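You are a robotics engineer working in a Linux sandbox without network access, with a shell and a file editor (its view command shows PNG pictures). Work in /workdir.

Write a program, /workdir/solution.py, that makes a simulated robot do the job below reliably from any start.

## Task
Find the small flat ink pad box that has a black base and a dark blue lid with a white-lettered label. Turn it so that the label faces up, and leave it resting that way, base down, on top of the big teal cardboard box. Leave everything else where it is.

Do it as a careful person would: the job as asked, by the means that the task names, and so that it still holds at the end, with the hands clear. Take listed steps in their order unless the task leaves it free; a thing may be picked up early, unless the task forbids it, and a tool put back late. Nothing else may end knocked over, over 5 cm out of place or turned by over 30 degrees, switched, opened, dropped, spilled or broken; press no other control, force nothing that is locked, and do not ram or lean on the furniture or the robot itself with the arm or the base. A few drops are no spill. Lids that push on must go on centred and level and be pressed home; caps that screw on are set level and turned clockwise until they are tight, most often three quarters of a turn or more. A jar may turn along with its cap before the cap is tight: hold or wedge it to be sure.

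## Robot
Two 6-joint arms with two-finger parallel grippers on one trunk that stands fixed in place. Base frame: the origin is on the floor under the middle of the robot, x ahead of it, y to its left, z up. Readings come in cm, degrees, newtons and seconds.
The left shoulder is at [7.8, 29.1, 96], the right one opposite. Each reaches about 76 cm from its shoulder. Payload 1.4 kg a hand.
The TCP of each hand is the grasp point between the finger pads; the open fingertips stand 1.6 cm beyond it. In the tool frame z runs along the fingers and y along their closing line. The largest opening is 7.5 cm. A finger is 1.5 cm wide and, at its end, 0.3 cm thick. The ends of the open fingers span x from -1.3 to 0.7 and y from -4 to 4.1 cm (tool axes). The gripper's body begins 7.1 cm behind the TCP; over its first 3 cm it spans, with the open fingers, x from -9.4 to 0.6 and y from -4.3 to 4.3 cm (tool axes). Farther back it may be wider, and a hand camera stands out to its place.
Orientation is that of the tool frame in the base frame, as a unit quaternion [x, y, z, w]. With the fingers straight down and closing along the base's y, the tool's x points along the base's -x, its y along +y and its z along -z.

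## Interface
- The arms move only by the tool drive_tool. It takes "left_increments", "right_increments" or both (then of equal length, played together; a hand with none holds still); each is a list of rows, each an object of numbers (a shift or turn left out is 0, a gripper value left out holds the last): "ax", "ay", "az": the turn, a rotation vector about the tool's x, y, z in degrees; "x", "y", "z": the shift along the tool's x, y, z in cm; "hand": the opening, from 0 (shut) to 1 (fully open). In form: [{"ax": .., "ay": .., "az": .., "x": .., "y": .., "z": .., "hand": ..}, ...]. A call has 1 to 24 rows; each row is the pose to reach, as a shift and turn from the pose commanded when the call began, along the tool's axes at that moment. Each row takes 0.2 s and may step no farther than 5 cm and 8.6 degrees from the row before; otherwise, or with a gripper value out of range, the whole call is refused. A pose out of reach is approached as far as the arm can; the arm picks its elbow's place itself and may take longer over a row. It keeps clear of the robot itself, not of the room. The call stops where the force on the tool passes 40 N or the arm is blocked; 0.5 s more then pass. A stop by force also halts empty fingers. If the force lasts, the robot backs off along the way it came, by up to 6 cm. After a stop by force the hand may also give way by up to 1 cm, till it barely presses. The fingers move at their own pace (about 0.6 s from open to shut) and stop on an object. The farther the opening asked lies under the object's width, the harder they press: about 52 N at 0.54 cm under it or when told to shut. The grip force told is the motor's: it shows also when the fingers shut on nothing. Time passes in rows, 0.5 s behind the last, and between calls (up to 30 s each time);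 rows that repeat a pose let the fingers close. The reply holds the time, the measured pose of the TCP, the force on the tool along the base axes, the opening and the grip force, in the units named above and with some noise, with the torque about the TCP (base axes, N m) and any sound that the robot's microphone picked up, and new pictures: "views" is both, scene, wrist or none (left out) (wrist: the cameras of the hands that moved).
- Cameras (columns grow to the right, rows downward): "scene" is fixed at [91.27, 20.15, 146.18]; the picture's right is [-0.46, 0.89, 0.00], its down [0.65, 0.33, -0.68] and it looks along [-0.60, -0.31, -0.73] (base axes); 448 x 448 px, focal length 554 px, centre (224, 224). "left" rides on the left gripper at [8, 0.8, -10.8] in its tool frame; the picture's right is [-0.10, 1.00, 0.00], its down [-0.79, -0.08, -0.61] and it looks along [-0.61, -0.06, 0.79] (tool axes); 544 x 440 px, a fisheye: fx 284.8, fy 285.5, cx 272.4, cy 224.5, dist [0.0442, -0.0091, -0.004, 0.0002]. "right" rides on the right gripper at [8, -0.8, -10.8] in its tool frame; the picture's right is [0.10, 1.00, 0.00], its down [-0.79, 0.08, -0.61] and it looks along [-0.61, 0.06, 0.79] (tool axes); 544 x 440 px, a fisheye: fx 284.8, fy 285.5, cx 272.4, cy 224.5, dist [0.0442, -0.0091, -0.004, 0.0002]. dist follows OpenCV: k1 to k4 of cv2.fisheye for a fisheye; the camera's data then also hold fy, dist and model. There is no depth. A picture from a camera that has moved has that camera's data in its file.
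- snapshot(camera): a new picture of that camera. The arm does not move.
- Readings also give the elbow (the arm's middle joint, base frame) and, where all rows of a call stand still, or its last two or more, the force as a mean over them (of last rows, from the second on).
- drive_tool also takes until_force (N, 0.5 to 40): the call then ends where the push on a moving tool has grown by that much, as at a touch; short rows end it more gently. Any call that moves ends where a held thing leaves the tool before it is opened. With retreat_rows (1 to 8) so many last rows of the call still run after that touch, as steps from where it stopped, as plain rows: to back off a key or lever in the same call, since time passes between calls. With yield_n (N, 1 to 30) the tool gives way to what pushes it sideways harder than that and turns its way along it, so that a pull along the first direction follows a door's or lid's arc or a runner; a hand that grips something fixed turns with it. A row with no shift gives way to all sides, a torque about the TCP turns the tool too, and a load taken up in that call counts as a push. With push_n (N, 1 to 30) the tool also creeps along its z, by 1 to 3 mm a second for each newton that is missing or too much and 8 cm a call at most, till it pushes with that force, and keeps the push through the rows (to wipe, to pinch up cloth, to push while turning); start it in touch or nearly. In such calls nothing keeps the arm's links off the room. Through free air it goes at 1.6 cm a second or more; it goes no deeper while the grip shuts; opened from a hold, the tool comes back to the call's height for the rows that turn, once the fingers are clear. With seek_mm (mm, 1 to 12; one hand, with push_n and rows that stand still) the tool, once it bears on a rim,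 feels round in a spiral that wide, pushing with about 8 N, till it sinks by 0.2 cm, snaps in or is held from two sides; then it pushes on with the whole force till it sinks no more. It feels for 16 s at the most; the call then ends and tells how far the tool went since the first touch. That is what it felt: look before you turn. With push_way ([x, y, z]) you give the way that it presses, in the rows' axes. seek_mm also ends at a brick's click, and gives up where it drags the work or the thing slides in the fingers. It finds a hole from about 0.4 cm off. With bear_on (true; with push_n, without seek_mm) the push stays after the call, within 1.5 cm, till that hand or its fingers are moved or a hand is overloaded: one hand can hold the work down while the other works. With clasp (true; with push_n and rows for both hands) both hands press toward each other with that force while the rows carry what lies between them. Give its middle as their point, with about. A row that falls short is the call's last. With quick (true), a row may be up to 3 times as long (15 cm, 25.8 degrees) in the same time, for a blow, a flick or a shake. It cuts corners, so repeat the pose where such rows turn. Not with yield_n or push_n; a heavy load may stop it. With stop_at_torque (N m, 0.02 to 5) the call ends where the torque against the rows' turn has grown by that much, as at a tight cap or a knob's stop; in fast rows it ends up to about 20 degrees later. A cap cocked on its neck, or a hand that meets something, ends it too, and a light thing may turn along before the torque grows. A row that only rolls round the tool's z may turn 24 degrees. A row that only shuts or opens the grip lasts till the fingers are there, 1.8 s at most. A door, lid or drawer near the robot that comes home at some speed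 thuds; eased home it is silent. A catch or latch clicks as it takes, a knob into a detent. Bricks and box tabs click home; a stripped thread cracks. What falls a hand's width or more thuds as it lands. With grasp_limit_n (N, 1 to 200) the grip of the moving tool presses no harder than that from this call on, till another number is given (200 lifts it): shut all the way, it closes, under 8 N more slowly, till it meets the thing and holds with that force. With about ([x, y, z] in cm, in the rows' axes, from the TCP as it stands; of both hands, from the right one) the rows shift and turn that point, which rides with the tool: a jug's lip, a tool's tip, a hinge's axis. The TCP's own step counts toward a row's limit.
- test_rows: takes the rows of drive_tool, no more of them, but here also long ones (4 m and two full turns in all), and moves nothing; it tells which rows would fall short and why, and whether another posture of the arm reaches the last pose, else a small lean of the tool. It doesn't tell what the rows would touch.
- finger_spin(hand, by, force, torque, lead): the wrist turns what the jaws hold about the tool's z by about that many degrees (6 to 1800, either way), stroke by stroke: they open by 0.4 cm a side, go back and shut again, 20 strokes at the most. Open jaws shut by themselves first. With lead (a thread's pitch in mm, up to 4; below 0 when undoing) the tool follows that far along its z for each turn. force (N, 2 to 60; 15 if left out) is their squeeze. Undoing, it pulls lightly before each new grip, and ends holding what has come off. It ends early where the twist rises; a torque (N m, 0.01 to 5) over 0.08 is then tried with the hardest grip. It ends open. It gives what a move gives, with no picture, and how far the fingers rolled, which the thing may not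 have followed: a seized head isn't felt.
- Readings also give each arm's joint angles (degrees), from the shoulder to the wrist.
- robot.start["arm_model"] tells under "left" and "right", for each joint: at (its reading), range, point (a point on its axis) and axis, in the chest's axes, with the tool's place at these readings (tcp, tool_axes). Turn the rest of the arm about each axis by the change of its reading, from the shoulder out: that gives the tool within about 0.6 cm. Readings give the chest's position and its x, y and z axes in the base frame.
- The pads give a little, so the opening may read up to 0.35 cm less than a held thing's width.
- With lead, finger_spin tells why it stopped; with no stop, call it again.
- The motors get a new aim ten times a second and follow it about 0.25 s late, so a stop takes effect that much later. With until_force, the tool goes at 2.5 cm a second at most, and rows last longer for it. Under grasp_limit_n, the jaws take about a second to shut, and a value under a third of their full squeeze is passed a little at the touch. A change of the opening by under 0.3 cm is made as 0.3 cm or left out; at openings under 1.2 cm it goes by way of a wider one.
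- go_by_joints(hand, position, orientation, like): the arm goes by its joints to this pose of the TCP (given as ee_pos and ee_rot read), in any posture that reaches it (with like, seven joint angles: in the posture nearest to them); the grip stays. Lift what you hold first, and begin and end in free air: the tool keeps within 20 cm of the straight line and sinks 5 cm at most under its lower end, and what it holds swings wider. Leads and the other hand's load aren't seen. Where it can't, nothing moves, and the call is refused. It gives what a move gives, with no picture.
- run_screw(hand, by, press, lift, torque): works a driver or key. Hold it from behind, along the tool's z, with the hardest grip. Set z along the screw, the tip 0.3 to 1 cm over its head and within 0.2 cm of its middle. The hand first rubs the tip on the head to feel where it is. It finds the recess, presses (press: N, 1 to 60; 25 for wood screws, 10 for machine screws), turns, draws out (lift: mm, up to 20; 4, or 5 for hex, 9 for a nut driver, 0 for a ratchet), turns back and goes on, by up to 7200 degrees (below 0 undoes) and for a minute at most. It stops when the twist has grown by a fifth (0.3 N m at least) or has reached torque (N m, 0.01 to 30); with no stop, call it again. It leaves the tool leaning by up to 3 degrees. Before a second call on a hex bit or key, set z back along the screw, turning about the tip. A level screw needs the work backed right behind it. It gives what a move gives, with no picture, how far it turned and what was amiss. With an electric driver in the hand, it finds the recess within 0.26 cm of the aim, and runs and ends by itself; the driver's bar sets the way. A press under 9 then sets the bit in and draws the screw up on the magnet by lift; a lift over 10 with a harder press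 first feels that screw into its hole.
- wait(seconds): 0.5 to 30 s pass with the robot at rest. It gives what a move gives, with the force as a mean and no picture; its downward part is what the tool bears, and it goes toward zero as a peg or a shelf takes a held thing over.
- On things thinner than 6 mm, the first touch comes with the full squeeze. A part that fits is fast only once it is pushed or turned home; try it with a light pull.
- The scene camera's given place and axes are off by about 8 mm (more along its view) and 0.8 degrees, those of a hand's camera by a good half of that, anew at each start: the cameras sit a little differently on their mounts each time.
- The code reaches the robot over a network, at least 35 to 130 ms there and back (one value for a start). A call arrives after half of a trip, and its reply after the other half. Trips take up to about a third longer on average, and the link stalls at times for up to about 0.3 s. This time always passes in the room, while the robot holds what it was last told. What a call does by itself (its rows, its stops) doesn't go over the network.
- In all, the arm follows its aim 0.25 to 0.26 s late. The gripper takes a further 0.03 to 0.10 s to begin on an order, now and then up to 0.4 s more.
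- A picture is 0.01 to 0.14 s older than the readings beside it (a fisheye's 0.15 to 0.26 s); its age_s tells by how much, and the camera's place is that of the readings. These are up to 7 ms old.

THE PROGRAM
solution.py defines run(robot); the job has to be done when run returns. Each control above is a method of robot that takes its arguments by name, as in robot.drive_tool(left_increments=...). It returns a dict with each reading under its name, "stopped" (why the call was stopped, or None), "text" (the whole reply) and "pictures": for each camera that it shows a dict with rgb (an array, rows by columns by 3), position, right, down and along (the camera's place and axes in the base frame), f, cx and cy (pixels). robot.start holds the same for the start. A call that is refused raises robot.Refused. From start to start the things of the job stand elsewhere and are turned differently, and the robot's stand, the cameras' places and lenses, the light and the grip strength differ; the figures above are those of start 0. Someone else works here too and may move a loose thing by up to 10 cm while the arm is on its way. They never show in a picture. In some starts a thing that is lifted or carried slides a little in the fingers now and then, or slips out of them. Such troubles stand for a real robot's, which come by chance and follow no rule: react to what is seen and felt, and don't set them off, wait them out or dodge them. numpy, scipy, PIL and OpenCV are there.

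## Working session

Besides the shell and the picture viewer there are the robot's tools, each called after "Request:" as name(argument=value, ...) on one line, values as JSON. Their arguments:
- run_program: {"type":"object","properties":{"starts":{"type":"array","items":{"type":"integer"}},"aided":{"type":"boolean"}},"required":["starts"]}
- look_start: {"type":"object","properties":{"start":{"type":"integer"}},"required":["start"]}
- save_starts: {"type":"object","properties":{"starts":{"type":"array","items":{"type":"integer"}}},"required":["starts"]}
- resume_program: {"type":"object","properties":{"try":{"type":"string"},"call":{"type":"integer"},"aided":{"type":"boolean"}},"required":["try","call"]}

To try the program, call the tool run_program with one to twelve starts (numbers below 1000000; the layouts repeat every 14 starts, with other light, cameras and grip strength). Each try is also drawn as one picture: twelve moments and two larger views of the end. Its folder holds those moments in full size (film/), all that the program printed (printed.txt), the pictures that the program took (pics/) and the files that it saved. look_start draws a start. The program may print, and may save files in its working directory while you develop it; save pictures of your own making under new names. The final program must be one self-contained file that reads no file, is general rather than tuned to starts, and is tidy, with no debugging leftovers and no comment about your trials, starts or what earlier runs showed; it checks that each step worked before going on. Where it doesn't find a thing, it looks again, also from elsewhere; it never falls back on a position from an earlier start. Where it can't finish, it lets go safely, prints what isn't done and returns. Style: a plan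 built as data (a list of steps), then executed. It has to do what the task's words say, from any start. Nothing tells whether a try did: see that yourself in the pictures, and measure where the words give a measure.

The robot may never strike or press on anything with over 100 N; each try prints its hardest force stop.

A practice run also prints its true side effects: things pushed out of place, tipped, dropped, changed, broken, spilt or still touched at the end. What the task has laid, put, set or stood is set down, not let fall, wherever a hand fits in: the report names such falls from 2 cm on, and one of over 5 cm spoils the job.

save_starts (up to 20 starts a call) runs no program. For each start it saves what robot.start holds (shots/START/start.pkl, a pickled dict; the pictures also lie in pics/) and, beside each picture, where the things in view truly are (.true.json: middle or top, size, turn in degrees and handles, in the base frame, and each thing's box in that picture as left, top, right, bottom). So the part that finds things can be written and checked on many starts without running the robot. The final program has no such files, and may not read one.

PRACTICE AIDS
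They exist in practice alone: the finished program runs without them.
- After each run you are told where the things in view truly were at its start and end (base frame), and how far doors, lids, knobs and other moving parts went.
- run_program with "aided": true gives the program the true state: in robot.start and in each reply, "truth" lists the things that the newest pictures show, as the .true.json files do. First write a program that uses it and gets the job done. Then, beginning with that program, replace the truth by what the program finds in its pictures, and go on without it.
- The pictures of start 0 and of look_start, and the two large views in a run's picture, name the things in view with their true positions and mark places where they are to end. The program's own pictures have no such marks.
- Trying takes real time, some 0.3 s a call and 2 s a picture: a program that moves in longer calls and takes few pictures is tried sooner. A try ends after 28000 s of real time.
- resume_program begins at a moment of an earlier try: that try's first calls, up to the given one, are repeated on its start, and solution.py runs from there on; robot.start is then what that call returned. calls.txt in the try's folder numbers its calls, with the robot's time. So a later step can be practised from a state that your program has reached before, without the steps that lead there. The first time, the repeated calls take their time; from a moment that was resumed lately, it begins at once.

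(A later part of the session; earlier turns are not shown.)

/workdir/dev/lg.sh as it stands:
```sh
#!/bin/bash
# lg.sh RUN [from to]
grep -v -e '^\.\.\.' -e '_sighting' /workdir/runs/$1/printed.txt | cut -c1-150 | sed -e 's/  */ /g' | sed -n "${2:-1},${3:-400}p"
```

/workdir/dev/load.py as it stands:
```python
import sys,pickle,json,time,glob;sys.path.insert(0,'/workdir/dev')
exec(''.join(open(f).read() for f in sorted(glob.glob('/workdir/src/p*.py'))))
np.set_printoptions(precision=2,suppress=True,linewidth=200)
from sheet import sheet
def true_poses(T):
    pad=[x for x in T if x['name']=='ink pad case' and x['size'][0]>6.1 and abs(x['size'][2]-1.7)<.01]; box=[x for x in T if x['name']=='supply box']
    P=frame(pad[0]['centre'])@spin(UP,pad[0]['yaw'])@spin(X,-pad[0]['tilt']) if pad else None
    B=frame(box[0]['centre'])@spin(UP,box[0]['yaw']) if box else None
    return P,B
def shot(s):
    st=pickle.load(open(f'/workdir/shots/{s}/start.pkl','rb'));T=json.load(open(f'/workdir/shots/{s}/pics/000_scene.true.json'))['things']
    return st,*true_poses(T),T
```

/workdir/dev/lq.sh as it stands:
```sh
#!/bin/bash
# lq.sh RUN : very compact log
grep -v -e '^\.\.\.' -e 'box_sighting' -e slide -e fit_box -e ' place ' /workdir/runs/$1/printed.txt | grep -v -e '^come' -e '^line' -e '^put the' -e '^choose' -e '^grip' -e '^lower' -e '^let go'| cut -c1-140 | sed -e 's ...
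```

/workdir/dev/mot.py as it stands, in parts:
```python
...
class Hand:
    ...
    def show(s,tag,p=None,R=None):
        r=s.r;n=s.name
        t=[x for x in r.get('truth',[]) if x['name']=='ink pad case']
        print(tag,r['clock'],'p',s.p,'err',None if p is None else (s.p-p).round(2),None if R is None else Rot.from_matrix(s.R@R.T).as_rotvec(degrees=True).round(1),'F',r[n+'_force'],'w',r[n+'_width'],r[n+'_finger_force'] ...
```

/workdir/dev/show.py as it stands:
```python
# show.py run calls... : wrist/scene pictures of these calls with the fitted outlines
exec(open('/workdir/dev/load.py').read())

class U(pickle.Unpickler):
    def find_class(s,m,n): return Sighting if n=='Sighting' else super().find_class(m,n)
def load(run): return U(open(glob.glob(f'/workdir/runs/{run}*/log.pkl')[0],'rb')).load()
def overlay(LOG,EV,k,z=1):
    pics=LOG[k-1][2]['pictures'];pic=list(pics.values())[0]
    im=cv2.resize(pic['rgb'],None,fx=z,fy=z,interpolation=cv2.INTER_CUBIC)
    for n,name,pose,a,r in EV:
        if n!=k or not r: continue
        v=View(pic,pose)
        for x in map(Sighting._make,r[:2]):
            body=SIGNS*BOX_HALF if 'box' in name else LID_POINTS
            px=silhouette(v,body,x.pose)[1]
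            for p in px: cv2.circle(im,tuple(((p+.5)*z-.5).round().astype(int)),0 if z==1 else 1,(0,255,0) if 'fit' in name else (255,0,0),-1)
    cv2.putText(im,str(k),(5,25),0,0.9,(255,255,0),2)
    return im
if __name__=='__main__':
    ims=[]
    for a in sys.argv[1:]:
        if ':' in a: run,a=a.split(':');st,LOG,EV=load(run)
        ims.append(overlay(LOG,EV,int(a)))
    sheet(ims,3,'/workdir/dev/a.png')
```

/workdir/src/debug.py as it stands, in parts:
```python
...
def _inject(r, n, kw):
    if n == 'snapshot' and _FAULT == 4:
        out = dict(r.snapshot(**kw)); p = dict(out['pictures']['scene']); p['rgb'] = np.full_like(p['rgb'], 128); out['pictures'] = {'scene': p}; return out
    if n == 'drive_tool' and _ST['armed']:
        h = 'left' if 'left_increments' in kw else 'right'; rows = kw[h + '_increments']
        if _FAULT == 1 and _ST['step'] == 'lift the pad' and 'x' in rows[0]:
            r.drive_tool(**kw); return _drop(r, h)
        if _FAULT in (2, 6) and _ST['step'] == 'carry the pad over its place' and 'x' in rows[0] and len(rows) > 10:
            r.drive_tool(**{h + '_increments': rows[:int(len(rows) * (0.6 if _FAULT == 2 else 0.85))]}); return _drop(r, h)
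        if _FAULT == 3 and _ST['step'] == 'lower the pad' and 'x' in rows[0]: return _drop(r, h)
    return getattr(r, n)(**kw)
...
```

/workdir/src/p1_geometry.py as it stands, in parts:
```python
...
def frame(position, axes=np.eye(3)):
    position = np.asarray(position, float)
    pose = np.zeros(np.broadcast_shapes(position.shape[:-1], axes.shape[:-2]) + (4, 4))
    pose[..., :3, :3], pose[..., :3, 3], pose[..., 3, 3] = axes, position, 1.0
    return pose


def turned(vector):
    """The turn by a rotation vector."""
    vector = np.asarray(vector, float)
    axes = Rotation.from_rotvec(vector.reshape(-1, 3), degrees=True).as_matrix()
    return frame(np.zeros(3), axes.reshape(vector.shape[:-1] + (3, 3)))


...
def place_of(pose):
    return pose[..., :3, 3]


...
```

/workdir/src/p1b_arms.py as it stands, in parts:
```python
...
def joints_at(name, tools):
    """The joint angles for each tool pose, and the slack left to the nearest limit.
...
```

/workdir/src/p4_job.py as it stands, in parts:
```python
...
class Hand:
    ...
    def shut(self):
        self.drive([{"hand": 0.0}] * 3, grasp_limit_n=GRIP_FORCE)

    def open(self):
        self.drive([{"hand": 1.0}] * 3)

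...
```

View /workdir/dev/a.png

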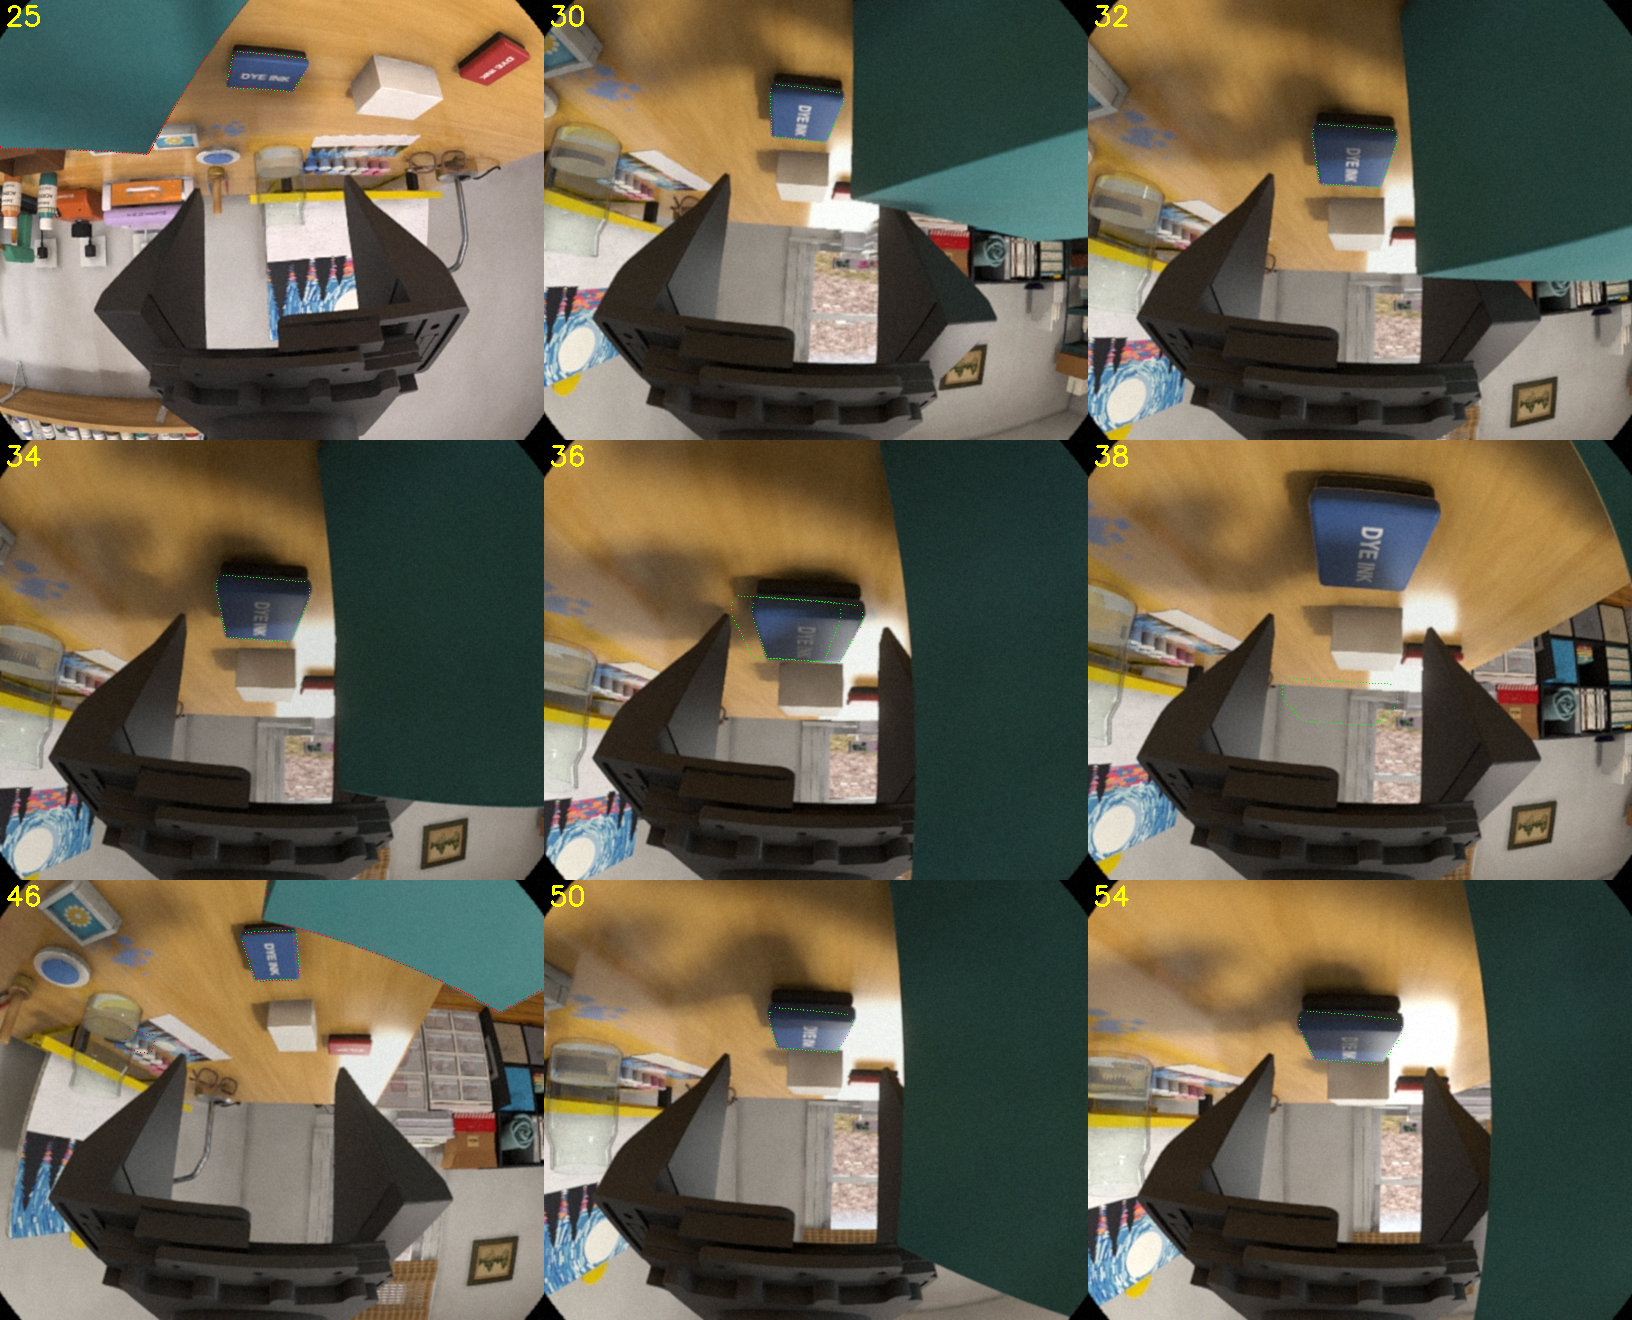

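```bash
cd /workdir; dev/lg.sh 014_start2806 | sed -n '/route right/,+24p' | head -26; python - <<'P'
exec(open('/workdir/dev/show.py').read().split("if __name__")[0])
st,LOG,EV=load('014_start2806')
for k in range(28,42):
    n,kw,r=LOG[k-1];print(k,n,len(kw.get('right_increments',[])),r['right_ee_pos'],r['right_joint angles'],r['right_force'],r['stopped'])
print(LOG[36][1]); print(LOG[36][2]['text'][:400])
P
```

```text
 route right sag [0. 0. 0.] cost 7.4 slant -38 span 4.4 stops 5760 table 73.9 4.4s
come near the pad
 30 fit_pad 1.00 [59.5 -2.2 73.7] tilt 8.1 yaw 39 | true [59.2, -1.7, 75.8] 0 40
line up with the pad
 slide [-0.01 -0.36 3.29] miss [-0.07 -0.11 -0.09] 0.7 [ 0.3 0.2 0.9 -1. -0.2 -0.1]
 32 fit_pad 0.90 [59.8 -2.1 74.3] tilt 7.9 yaw 39 | true [59.2, -1.7, 75.8] 0 40
come close to the pad
 slide [-0.38 0.03 1.92] miss [ 0.09 0.08 -0.08] 0.7 [ 0.3 0.2 0.8 -1.3 0.3 -0.4]
 34 fit_pad 0.90 [60. -1.9 74.4] tilt 7.4 yaw 39 | true [59.2, -1.7, 75.8] 0 40
put the fingers round the pad
 slide [-0.39 -0.1 3. ] miss [-0.27 -0.02 -0.52] 0.7 [ 0.4 0.3 1.9 -2.2 0.1 -0.1]
 36 fit_pad 0.67 [60.7 -1.5 74.5] tilt 8.1 yaw 39 | true [59.2, -1.7, 75.8] 0 40
 36 fit_pad 0.39 [61.3 -2.1 74.4] tilt 7.5 yaw 39 | true [59.2, -1.7, 75.8] 0 40
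 slide [-0.46 -0.02 0.62] miss [1.56 0.23 0.36] 2.8 [ 0.3 2. -4.5 0.4 -0.2 -0.1]
 38 fit_pad 0.00 [60.7 -1.5 74.5] tilt 8.1 yaw 39 | true [59.2, -1.7, 75.8] 0 40
Could not put the fingers round the pad: the pad is not where it was.
put back what the hand holds
let go and withdraw
 slide [-2.14 0.16 -3.38] miss [ 0.26 0.11 -0.49] 0.4 [ 0.2 0.7 -3.8 1.1 0.1 -0.1]
find the box and the pad
 STOP stopped in row 18 (right hand): the arm was blocked; the commanded pose is now the measured one
Could not find the box and the pad: the right arm stopped: stopped in row 18 (right hand): the arm was blocked; the commanded pose is now the measured
find the box and the pad
 slide [-2.49 0. -2.18] miss [-0.36 0.01 -0.3 ] 0.8 [ 0.1 -0.8 -0.3 -0.4 -0.1 -0. ]
 44 fit_box 0.96 [42.3 -3.4 78.1] tilt 4.7 yaw 106 | true [42.9, -2.0, 79.5] 0 108
 route right sag [ 2.7 -3.9 0. ] cost 6.9 slant -50 span 4.4 stops 3600 table 72.9 4.5s
28 drive_tool 24 [56.05, -5.88, 88.97] [23.1, 44.1, 0.0, 68.9, 31.9, 77.7, -13.3] [-9.9, -4.8, -1.0] None
29 drive_tool 9 [56.15, -4.92, 82.12] [23.9, 49.0, 0.0, 76.9, 17.7, 77.4, -13.3] [1.7, -0.6, 1.6] None
30 drive_tool 1 [56.15, -4.92, 82.11] [23.9, 49.0, 0.0, 76.9, 17.7, 77.4, -13.3] [1.3, 0.1, 2.3] None
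31 drive_tool 7 [57.68, -4.14, 79.37] [24.9, 62.6, 0.0, 54.1, 34.5, 81.2, -10.3] [-6.4, -2.8, 0.6] None
32 drive_tool 1 [57.68, -4.13, 79.38] [24.9, 62.6, 0.0, 54.1, 34.5, 81.2, -10.3] [-5.8, -2.7, 0.3] None
33 drive_tool 4 [58.49, -3.25, 77.94] [25.2, 67.7, 0.0, 47.4, 36.1, 80.9, -10.3] [-7.7, -3.4, 0.9] None
34 drive_tool 1 [58.49, -3.24, 77.96] [25.2, 67.7, 0.0, 47.4, 36.1, 80.9, -10.3] [-5.6, -3.0, 0.4] None
35 drive_tool 6 [59.95, -2.11, 76.17] [25.6, 76.5, 0.0, 34.1, 39.9, 80.9, -9.7] [-0.7, -0.4, 2.6] None
36 drive_tool 1 [60.01, -2.08, 76.07] [25.6, 76.5, 0.0, 34.4, 39.4, 80.9, -9.7] [2.9, 1.2, 2.3] None
37 drive_tool 4 [59.49, -2.14, 74.68] [25.8, 83.1, 0.0, 23.3, 46.9, 81.4, -9.3] [0.7, 0.3, 0.2] None
38 drive_tool 1 [58.96, -2.4, 72.94] [25.8, 86.9, 0.0, 18.9, 49.3, 81.4, -9.4] [6.0, 1.9, -4.5] None
39 wait 0 [59.74, -2.04, 74.14] [25.8, 85.9, 0.0, 18.9, 48.3, 81.4, -9.4] [5.1, 1.2, -3.4] None
40 drive_tool 3 [61.27, -1.27, 75.82] [25.8, 84.9, 0.0, 18.5, 45.3, 81.4, -9.4] [5.9, 2.3, -0.9] None
41 drive_tool 12 [60.83, -1.49, 80.1] [25.9, 81.5, 0.0, 15.5, 52.0, 81.6, -9.4] [-4.3, -1.7, 8.1] None
{'right_increments': [{'x': 0.01865222634094721, 'y': 0.017563413466909594, 'z': -0.08982062447174854, 'ax': -0.0616438491293299, 'ay': 0.43234486302305813, 'az': 0.07431945015217377}, {'x': -0.45812304910739954, 'y': -0.00650993156301638, 'z': -0.4516583047910032, 'ax': 0.011991239505408424, 'ay': 0.08297199222525706, 'az': 0.0219465811100124}, {'x': -0.5172400960547918, 'y': -0.071798506218272, 'z': -0.14660027672896092, 'ax': 0.2685310043364764, 'ay': 0.6797241780919835, 'az': 0.22949648922149377}, {'x': -0.6791007128933302, 'y': -0.122926796923295, 'z': 0.09807377129001082, 'ax': 0.4376998014831653, 'ay': 0.8177101857090977, 'az': 0.3307704313252289}]}
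clock: 88.1
left_ee_pos: [22.83, 36.11, 102.55]
left_ee_rot: [0.007, 1.0, -0.002, -0.008]
left_force: [1.6, 0.2, 0.9]
left_wrist_torque: [0.0, -0.04, 0.04]
left_width: 7.46
left_finger_force: 0.2
left_joint angles: [-15.9, -9.5, 0.0, 103.0, 87.4, 90.1, -16.7]
left_elbow: [3.7, 29.4, 122.01]
right_ee_pos: [59.49, -2.14, 74.68]
right_ee_rot: [-0.31, 0.92, 0.105, 0.217]
right_force: [0.7, 0.3, 0.2]
r
```

```bash
cd /workdir; cat > dev/cmd.py <<'P'
# cmd.py RUN hand from to: commanded vs measured joints
exec(open('/workdir/dev/show.py').read().split("if __name__")[0])
st,LOG,EV=load(sys.argv[1]);h=sys.argv[2]
rd=lambda r:frame(r[h+'_ee_pos'],Rotation.from_quat(r[h+'_ee_rot']).as_matrix())
C=rd(st)
for k,(n,kw,r) in enumerate(LOG,1):
    rows=kw.get(h+'_increments')
    if rows: w=rows[-1];C=C@frame([w.get(a,0) for a in 'xyz'])@turned([w.get(a,0) for a in ('ax','ay','az')])
    if rows and (r['stopped'] or 'push_n' in kw): C=rd(r)
    if int(sys.argv[3])<=k<=int(sys.argv[4]) and h+'_ee_pos' in r:
        j=r[h+'_joint angles'];print(k,len(rows or []),r['clock'],place_of(C).round(1),np.round(r[h+'_ee_pos'],1),joints_at(h,C)[0].round(1),joints_at(h,rd(r))[0].round(1),j[1:5])
P
python dev/cmd.py 014_start2806 right 28 42; python - <<'P'
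exec(open('/workdir/dev/show.py').read().split("if __name__")[0])
st,LOG,EV=load('014_start2806')
print(LOG[36][2]['text'][400:]); print(st['arm_model']['right'])
P
```

```text
28 24 75.9 [55.3 -6.4 88.9] [56.  -5.9 89. ] [ 22.7  41.4  60.   43.1  13.1 -13.8] [ 23.1  44.   55.2  45.5  12.3 -13.3] [44.1, 0.0, 68.9, 31.9]
29 9 78.3 [54.9 -5.6 81.6] [56.2 -4.9 82.1] [ 23.6  47.   67.6  30.   13.2 -13.6] [ 23.8  49.   63.1  31.5  12.7 -13.4] [49.0, 0.0, 76.9, 17.7]
30 1 79.1 [54.9 -5.6 81.6] [56.2 -4.9 82.1] [ 23.6  47.   67.6  30.   13.2 -13.6] [ 23.8  49.   63.1  31.5  12.7 -13.4] [49.0, 0.0, 76.9, 17.7]
31 7 81.1 [56.5 -5.  79. ] [57.7 -4.1 79.4] [ 24.6  59.4  47.4  45.1   8.6 -10.3] [ 24.8  62.7  40.2  48.3   8.8 -10.3] [62.6, 0.0, 54.1, 34.5]
32 1 81.9 [56.5 -5.  79. ] [57.7 -4.1 79.4] [ 24.6  59.4  47.4  45.1   8.6 -10.3] [ 24.8  62.7  40.2  48.4   8.8 -10.3] [62.6, 0.0, 54.1, 34.5]
33 4 83.3 [57.4 -3.9 77.6] [58.5 -3.2 77.9] [ 25.   64.   41.6  45.9   9.4 -10.7] [ 25.2  67.9  33.4  50.1   9.1 -10.4] [67.7, 0.0, 47.4, 36.1]
34 1 84.1 [57.4 -3.9 77.6] [58.5 -3.2 78. ] [ 25.   64.   41.6  45.9   9.4 -10.7] [ 25.2  67.7  33.8  49.7   9.1 -10.3] [67.7, 0.0, 47.4, 36.1]
35 6 85.9 [58.7 -2.8 75.2] [60.  -2.1 76.2] [25.4 71.4 32.6 47.1  9.3 -9.8] [25.5 76.4 20.7 53.4  9.1 -9.7] [76.5, 0.0, 34.1, 39.9]
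36 1 86.7 [58.7 -2.8 75.2] [60.  -2.1 76.1] [25.4 71.4 32.6 47.1  9.3 -9.8] [25.6 76.5 20.6 53.3  9.  -9.7] [76.5, 0.0, 34.4, 39.4]
37 4 88.1 [59.3 -2.5 75.5] [59.5 -2.1 74.7] [25.6 75.3 23.9 52.7  8.6 -9.4] [25.8 83.4  8.8 61.1  8.6 -9.4] [83.1, 0.0, 23.3, 46.9]
38 1 88.9 [59.3 -2.5 75.5] [59.  -2.4 72.9] [25.6 75.3 23.9 52.7  8.6 -9.4] [25.8 86.8  5.4 62.9  8.6 -9.4] [86.9, 0.0, 18.9, 49.3]
39 0 90.5 [59.3 -2.5 75.5] [59.7 -2.  74.1] [25.6 75.3 23.9 52.7  8.6 -9.4] [25.8 85.8  5.3 61.9  8.7 -9.4] [85.9, 0.0, 18.9, 48.3]
40 3 91.7 [59.3 -2.5 75.5] [61.3 -1.3 75.8] [25.6 75.3 23.9 52.7  8.6 -9.4] [25.8 84.2  6.1 58.2  8.6 -9.4] [84.9, 0.0, 18.5, 45.3]
41 12 93.7 [59.  -2.6 80.6] [60.8 -1.5 80.1] [25.6 72.4 17.8 62.1  8.6 -9.4] [25.9 80.9  2.9 65.1  8.4 -9.4] [81.5, 0.0, 15.5, 52.0]
42 18 98.4 [45.8 -9.2 91. ] [45.8 -9.2 91. ] [27.4 25.3 77.2 50.5  0.2  0.6] [27.4 25.3 77.2 50.5  0.2  0.6] [25.3, 0.0, 91.0, 36.7]
ight_wrist_torque: [-0.02, 0.07, 0.06]
right_width: 7.49
right_finger_force: 0.1
right_joint angles: [25.8, 83.1, 0.0, 23.3, 46.9, 81.4, -9.3]
right_elbow: [31.39, -17.69, 99.21]
right joints allow a turn about the tool's z of: [0.0, -110.0]
chest position: [-0.01, -0.0, 95.98]
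chest axes: [[1.0, 0.0, 0.0], [0.0, 1.0, 0.0], [0.0, 0.0, 1.0]]
{'at': [41.68, 11.96, 0.0, 85.77, 82.73, 89.73, 41.32], 'range': [[-148.0, 173.0], [-88.0, 118.0], [0.0, 0.0], [2.0, 175.0], [-88.0, 88.0], [2.0, 178.0], [-118.0, 118.0]], 'point': [[6.0, -30.0, -4.09], [7.49, -28.67, 0.0], [7.49, -28.67, 0.0], [11.58, -25.03, 25.83], [30.31, -8.35, 28.48], [33.22, -5.76, 21.04], [30.24, -8.39, 17.55]], 'axis': [[0.0, 0.0, 1.0], [-0.665, 0.7468, 0.0], [0.0, 0.0, 0.0], [-0.665, 0.7468, 0.0], [-0.665, 0.7468, 0.0], [-0.7468, -0.665, 0.0081], [-0.0092, -0.0018, -1.0]], 'slides': [False, False, False, False, False, False, False], 'tcp': [25.72, -8.45, 4.49], 'tool_axes': [[-0.9999, -0.0063, 0.0092], [-0.0063, 1.0, -0.0018], [-0.0092, -0.0018, -1.0]]}
```

```bash
cd /workdir; f(){ dev/lq.sh $1 | sed -n '/INJECT/,$p' | grep -v -e pad_sightings -e '^put back' -e '^lift' -e '^set the' -e '^carry' -e "\['" | awk '/fit_pad/{l=$0;if(!n++)print;next}{if(n>1)print l;n=0;print}' | head -$2; echo; }; f 014_start2800 30; f 014_start8411 45; f 014_start7009 30
```

```text
 INJECT drop
 STOP injected slip
Could not carry the pad over its place: the right arm stopped: injected slip.
find the box and the pad
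 25 fit_pad 0.91 [43.2 10.3 78.2] tilt 77.0 yaw 38 | true [43.3, 10.3, 77.5] 38 45
 route right sag [-0.4 0.2 0. ] cost 13.3 slant 36 span 4.4 stops 5760 table 74.9 4.6s
 27 fit_pad 0.75 [44.7 12. 77. ] tilt 79.4 yaw 49 | true [43.3, 10.3, 77.5] 38 45
 33 fit_pad 0.31 [44.4 11.9 77.1] tilt 79.4 yaw 52 | true [42.7, 9.6, 75.8] 0 43
Could not put the fingers round the pad: the pad is not where it was.
find the box and the pad
 40 fit_pad 1.00 [43. 9.8 75.8] tilt 1.2 yaw 41 | true [42.7, 9.6, 75.8] 0 43
 route right sag [-0.8 0.3 -0. ] cost 4.0 slant -45 span 4.4 stops 5760 table 74.9 4.2s
 42 fit_pad 1.00 [42.9 10.1 76. ] tilt 0.7 yaw 41 | true [42.7, 9.6, 75.8] 0 43
 52 fit_pad 0.52 [41.8 9.9 76.5] tilt 1.1 yaw 41 | true [42.7, 9.6, 75.8] 0 43
Could not put the fingers round the pad: the pad is not where it was.
find the box and the pad
 61 fit_pad 1.00 [42.9 8.6 75.6] tilt 2.1 yaw 42 | true [42.7, 9.6, 75.8] 0 43
 route right sag [-0.8 0.3 -0. ] cost 4.8 slant -45 span 4.4 stops 4080 table 74.7 2.8s
 65 fit_pad 1.00 [43. 10.2 75.9] tilt 0.6 yaw 41 | true [42.7, 9.6, 75.8] 0 43
 75 fit_pad 0.55 [42.7 10.1 76.2] tilt 1.0 yaw 41 | true [42.7, 9.6, 75.8] 0 43
Could not put the fingers round the pad: the pad is not where it was.
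draw the hands clear
Not done: the ink pad does not lie label up on the teal box.
calls 80 clock [172.6]

 INJECT drop
 STOP injected slip
Could not carry the pad over its place: the left arm stopped: injected slip.
find the box and the pad
 27 fit_pad 0.52 [74.8 4.1 74.2] tilt 59.3 yaw 177 | true [69.8, -2.5, 77.2] 83 1
 36 fit_pad 0.80 [73.6 -0.2 75.9] tilt 55.7 yaw 179 | true [69.8, -2.5, 77.2] 83 1
Could not choose a hand and a grasp: no way to fetch the pad and bring it to the box.
find the box and the pad
 46 fit_pad 0.45 [74.9 3.4 73.9] tilt 63.6 yaw 0 | true [69.8, -2.5, 77.2] 83 1
 53 fit_pad 1.00 [70.7 -3. 76.6] tilt 81.9 yaw 1 | true [69.8, -2.5, 77.2] 83 1
Could not choose a hand and a grasp: no way to fetch the pad and bring it to the box.
find the box and the pad
 60 fit_pad 0.43 [74.3 3. 74.3] tilt 64.0 yaw 0 | true [69.8, -2.5, 77.2] 83 1
 89 fit_pad 1.00 [70.4 -2.9 76.6] tilt 82.1 yaw 1 | true [69.8, -2.5, 77.2] 83 1
Could not choose a hand and a grasp: no way to fetch the pad and bring it to the box.
draw the hands clear
Not done: the ink pad does not lie label up on the teal box.
calls 91 clock [247.4]

 INJECT label down inf
find the box and the pad
 36 fit_pad 1.00 [85.9 35.4 75.2] tilt 2.1 yaw 3 | true [80.5, 27.9, 75.8] 0 6
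 47 fit_pad 1.00 [81. 27.3 74.8] tilt 0.2 yaw 4 | true [80.5, 27.9, 75.8] 0 6
Could not choose a hand and a grasp: no way to fetch the pad and bring it to the box.
find the box and the pad
 51 fit_pad 1.00 [81. 27.3 74.9] tilt 0.5 yaw 4 | true [80.5, 27.9, 75.8] 0 6
Could not choose a hand and a grasp: no way to fetch the pad and bring it to the box.
find the box and the pad
 STOP stopped in row 2 (left hand): the arm was blocked; the commanded pose is now the measured one
Could not find the box and the pad: the left arm stopped: stopped in row 2 (left hand): the arm was blocked; the commanded pose is now the m
find the box and the pad
 STOP stopped in row 7 (left hand): the force on the tool passed its limit at 40 N (the readings are from after the stop); the commanded p
Could not find the box and the pad: the left arm stopped: stopped in row 7 (left hand): the force on the tool passed its limit at 40 N (the 
find the box and the pad
 STOP stopped in row 1 (left hand): the force on the tool passed its limit at 40 N (the readings are from after the stop); the commanded p
Could not find the box and the pad: the left arm stopped: stopped in row 1 (left hand): the force on the tool passed its limit at 40 N (the 
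find the box and the pad
 STOP stopped in row 1 (left hand): the arm was blocked (hand on something outside); the commanded pose is now the measured one
Could not find the box and the pad: the left arm stopped: stopped in row 1 (left hand): the arm was blocked (hand on something outside); the
find the box and the pad
 STOP stopped in row 1 (left hand): the arm was blocked (hand on something outside); the commanded pose is now the measured one
Could not find the box and the pad: the left arm stopped: stopped in row 1 (left hand): the arm was blocked (hand on something outside); the
find the box and the pad
 STOP stopped in row 1 (left hand): the arm was blocked (hand on something outside); the commanded pose is now the measured one
Could not find the box and the pad: the left arm stopped: stopped in row 1 (left hand): the arm was blocked (hand on something outside); the
draw the hands clear
Not done: the ink pad does not lie label up on the teal box.
calls 62 clock [152.1]
```

```bash
cd /workdir; f(){ dev/lq.sh $1 | sed -n '/INJECT/,$p' | grep -v -e pad_sightings -e '^put back' -e '^lift' -e '^set the' -e '^carry' -e "\['" | awk '/fit_pad/{l=$0;if(!n++)print;next}{if(n>1)print l;n=0;print}' | head -$2; echo; }; f 014_start7002 60;  python dev/show.py 014_start2800:25 42 48 50 52 75
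```

```text
 INJECT label down inf
find the box and the pad
 51 fit_pad 0.80 [ 49.9 -27. 73.8] tilt 177.5 yaw 51 | true [49.4, -27.8, 75.8] 180 52
Could not choose a hand and a grasp: no way to fetch the pad and bring it to the box.
find the box and the pad
 55 fit_pad 0.78 [ 50.9 -27.2 73.6] tilt 164.0 yaw 45 | true [49.4, -27.8, 75.8] 180 52
Could not choose a hand and a grasp: no way to fetch the pad and bring it to the box.
find the box and the pad
 59 fit_pad 0.51 [ 51.3 -27.5 71.4] tilt 136.7 yaw 52 | true [49.4, -27.8, 75.8] 180 52
 80 fit_pad 0.16 [ 52.1 -27.4 71.9] tilt 177.4 yaw 9 | true [49.4, -27.8, 75.8] 180 52
Could not find the box and the pad: the ink pad was not found.
find the box and the pad
 98 fit_pad 0.53 [ 51.2 -27.6 71.6] tilt 136.5 yaw 52 | true [49.4, -27.8, 75.8] 180 52
 119 fit_pad 0.11 [ 51.7 -27.4 72.4] tilt 177.9 yaw 10 | true [49.4, -27.8, 75.8] 180 52
Could not find the box and the pad: the ink pad was not found.
find the box and the pad
 137 fit_pad 0.51 [ 51.1 -27.5 71.7] tilt 137.3 yaw 52 | true [49.4, -27.8, 75.8] 180 52
 158 fit_pad 0.11 [ 51.9 -27.4 72.1] tilt 178.3 yaw 12 | true [49.4, -27.8, 75.8] 180 52
Could not find the box and the pad: the ink pad was not found.
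draw the hands clear
Not done: the ink pad does not lie label up on the teal box.
calls 173 clock [433.7]
```

View /workdir/dev/a.png

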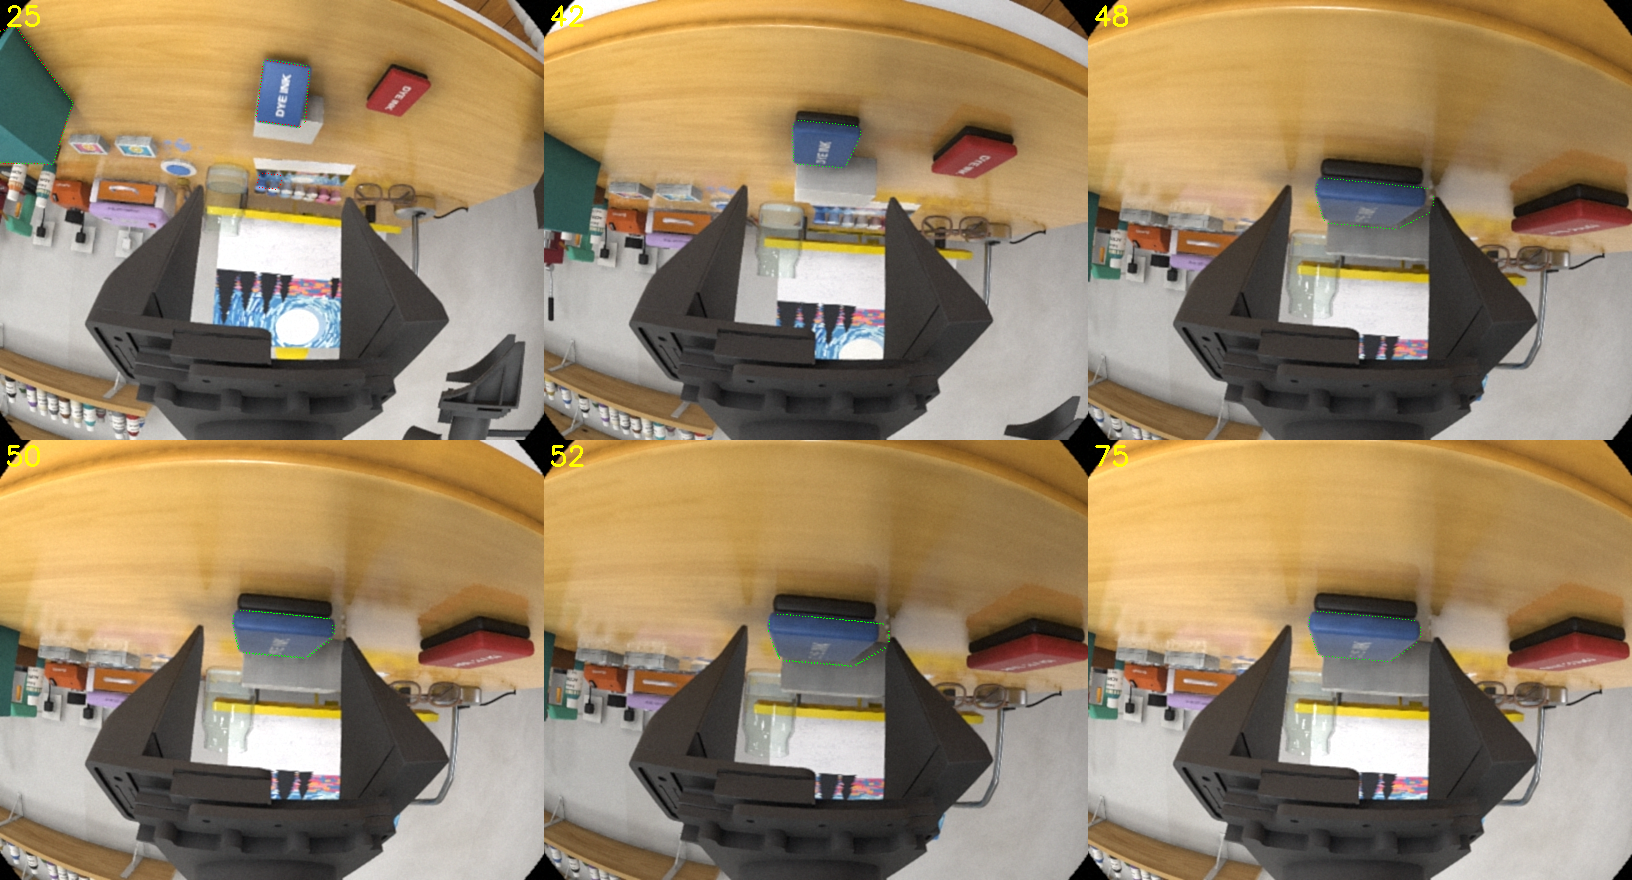

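```bash
cd /workdir
python - <<'P'
exec(open('/workdir/dev/show.py').read().split("if __name__")[0])
import re
sc=[]
for d in sorted(glob.glob('/workdir/runs/01[0-3]*/log.pkl')):
    run=d.split('/')[-2];st,LOG,EV=load(run);txt=open(d.replace('log.pkl','printed.txt')).read()
    out=[]
    for n,kw,r in LOG:
        if 'grasp_limit_n' in kw or 'push_n' in kw:
            h='left' if 'left_increments' in kw else 'right';out.append(('G' if 'grasp_limit_n' in kw else 'P')+h[0]+'%.0f'%(r[h+'_joint angles'][3]-13.8))
    best={}
    for n,name,pose,a,r in EV:
        if name=='fit_pad': best[n]=max(best.get(n,0),r[0][0])
    sc+=list(best.values())
    print(int(run.split('start')[1])%14,run[4:],*out,re.findall(r'route.*cost (\S+) slant (\S+) span (\S+)',txt),'%.2f'%min(best.values()))
print(np.percentile(sc,[0,1,5,10,50]))
P
```

```text
3 start17 Gl47 Pl34 [('13.9', '32', '6.2')] 1.00
4 start18 Gl43 Pl36 [('15.7', '40', '6.2')] 0.97
10 start24 Gl40 Pl45 [('15.0', '42', '6.2')] 0.94
12 start26 Gl41 Pl37 [('16.0', '36', '6.2')] 0.97
10 start38 Gl55 Pl50 [('14.1', '36', '6.2')] 0.97
6 start6 Gl47 Pl54 [('6.3', '36', '6.2')] 1.00
2 start100 Gl45 Pl48 [('7.5', '40', '6.2')] 0.96
3 start101 Gl42 Pl34 [('11.5', '36', '6.2')] 0.96
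4 start102 Gl40 Pl35 [('16.0', '40', '6.2')] 0.96
5 start103 Gl36 Pl72 Gr63 Pr73 [('19.2', '36', '6.2'), ('4.7', '36', '6.2')] 0.97
6 start104 Gl50 Pl58 [('6.2', '36', '6.2')] 0.91
7 start105 Gl77 Pl70 [('5.1', '44', '6.2')] 0.96
8 start106 Gl64 Pl44 [('6.5', '40', '6.2')] 0.95
9 start107 Gl70 Pl46 [('5.5', '40', '6.2')] 0.95
11 start109 Gl47 Pl49 [('7.9', '36', '6.2'), ('7.2', '36', '6.2')] 0.96
12 start110 Gl34 Pl70 Gr54 Pr76 [('18.4', '36', '6.2'), ('7.9', '42', '6.2')] 0.97
13 start111 Gl62 Pl62 [('5.8', '36', '6.2')] 0.96
1 start113 Gl53 Pl58 Gr44 Pr44 [('20.2', '40', '6.2'), ('8.2', '36', '6.2')] 0.96
10 start108 Gl58 Pl61 [('14.8', '36', '6.2')] 0.93
11 start109 Gl44 Pl49 [('7.5', '36', '6.2')] 0.96
0 start112 Gr72 Pr39 [('11.8', '42', '6.2')] 0.96
5 start117 Gl42 Pl74 Gr62 Pr63 Gr72 Pr99 [('19.1', '32', '6.2'), ('5.0', '40', '6.2'), ('4.8', '36', '6.2')] 0.99
1 start113 Gl54 Pl58 Gr46 Pr46 [('20.5', '40', '6.2'), ('8.1', '36', '6.2')] 0.96
5 start117 Gl42 Pl72 Gr65 Pr75 [('19.2', '32', '6.2'), ('5.3', '40', '6.2')] 0.97
10 start122 Gl56 Pl50 [('15.5', '36', '6.2')] 0.98
7 start7 Gl77 Pl66 [('5.0', '44', '6.2')] 0.98
[0.91 0.95 0.97 0.97 1.  ]
```

```bash
cd /workdir; python dev/cmd.py 014_start7009 left 49 58 | cut -c1-110; ls runs/014_start7009/film | head -20
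```

```text
49 1 121.2 [44.7 39.3 91.5] [62.4 27.9 91.8] [10.9  9.6 99.2 37.9  6.1 -0.3] [-2.6 43.2 50.7 48.5  1.4  0.6] [
50 11 124.8 [44.6 39.9 83.1] [63.3 27.9 84.4] [12.9 28.6 89.4 44.7  3.8 -1.3] [-2.2 73.5  5.5 78.1  0.3 -0.1] 
51 1 125.6 [44.6 39.9 83.1] [63.4 27.9 85.2] [12.9 28.6 89.4 44.7  3.8 -1.3] [-2.2 74.3  2.3 79.9  0.4 -0.1] [
52 12 134.0 [44.8 39.3 91.5] [64.3 27.9 94.1] [11.   9.8 98.9 37.9  6.  -0.2] [-2.5 60.3 12.1 74.7  1.4  0.3] 
53 1 134.8 [44.8 39.3 91.5] [63.2 27.9 91.6] [11.   9.8 98.9 37.9  6.  -0.2] [-2.5 65.2  6.8 80.2  1.4  0.3] [
55 24 136.4 [60.9 28.1 87.4] [60.9 28.1 87.4] [-2.4 72.5  0.  88.4  1.3  0.1] [-2.4 72.5  0.  88.4  1.3  0.1] 
56 10 139.9 [52.7 28.4 76.2] [52.7 28.4 76.2] [-2.1 83.7  4.4 97.5  0.3  0.6] [-2.1 83.7  4.4 97.5  0.3  0.6] 
57 21 142.2 [53.  28.4 76.3] [53.  28.4 76.3] [-0.1 81.5  8.5 94.6 -5.4  0.4] [-0.1 81.5  8.5 94.6 -5.4  0.4] 
58 21 143.4 [52.9 28.4 76. ] [52.9 28.4 76. ] [  2.1  82.9   7.3  95.1 -11.6   0.1] [  2.1  82.9   7.3  95.1 -
00_0s.png
01_8s.png
02_26s.png
03_46s.png
04_59s.png
05_74s.png
06_85s.png
07_95s.png
08_107s.png
09_134s.png
10_143s.png
11_152s.png
```

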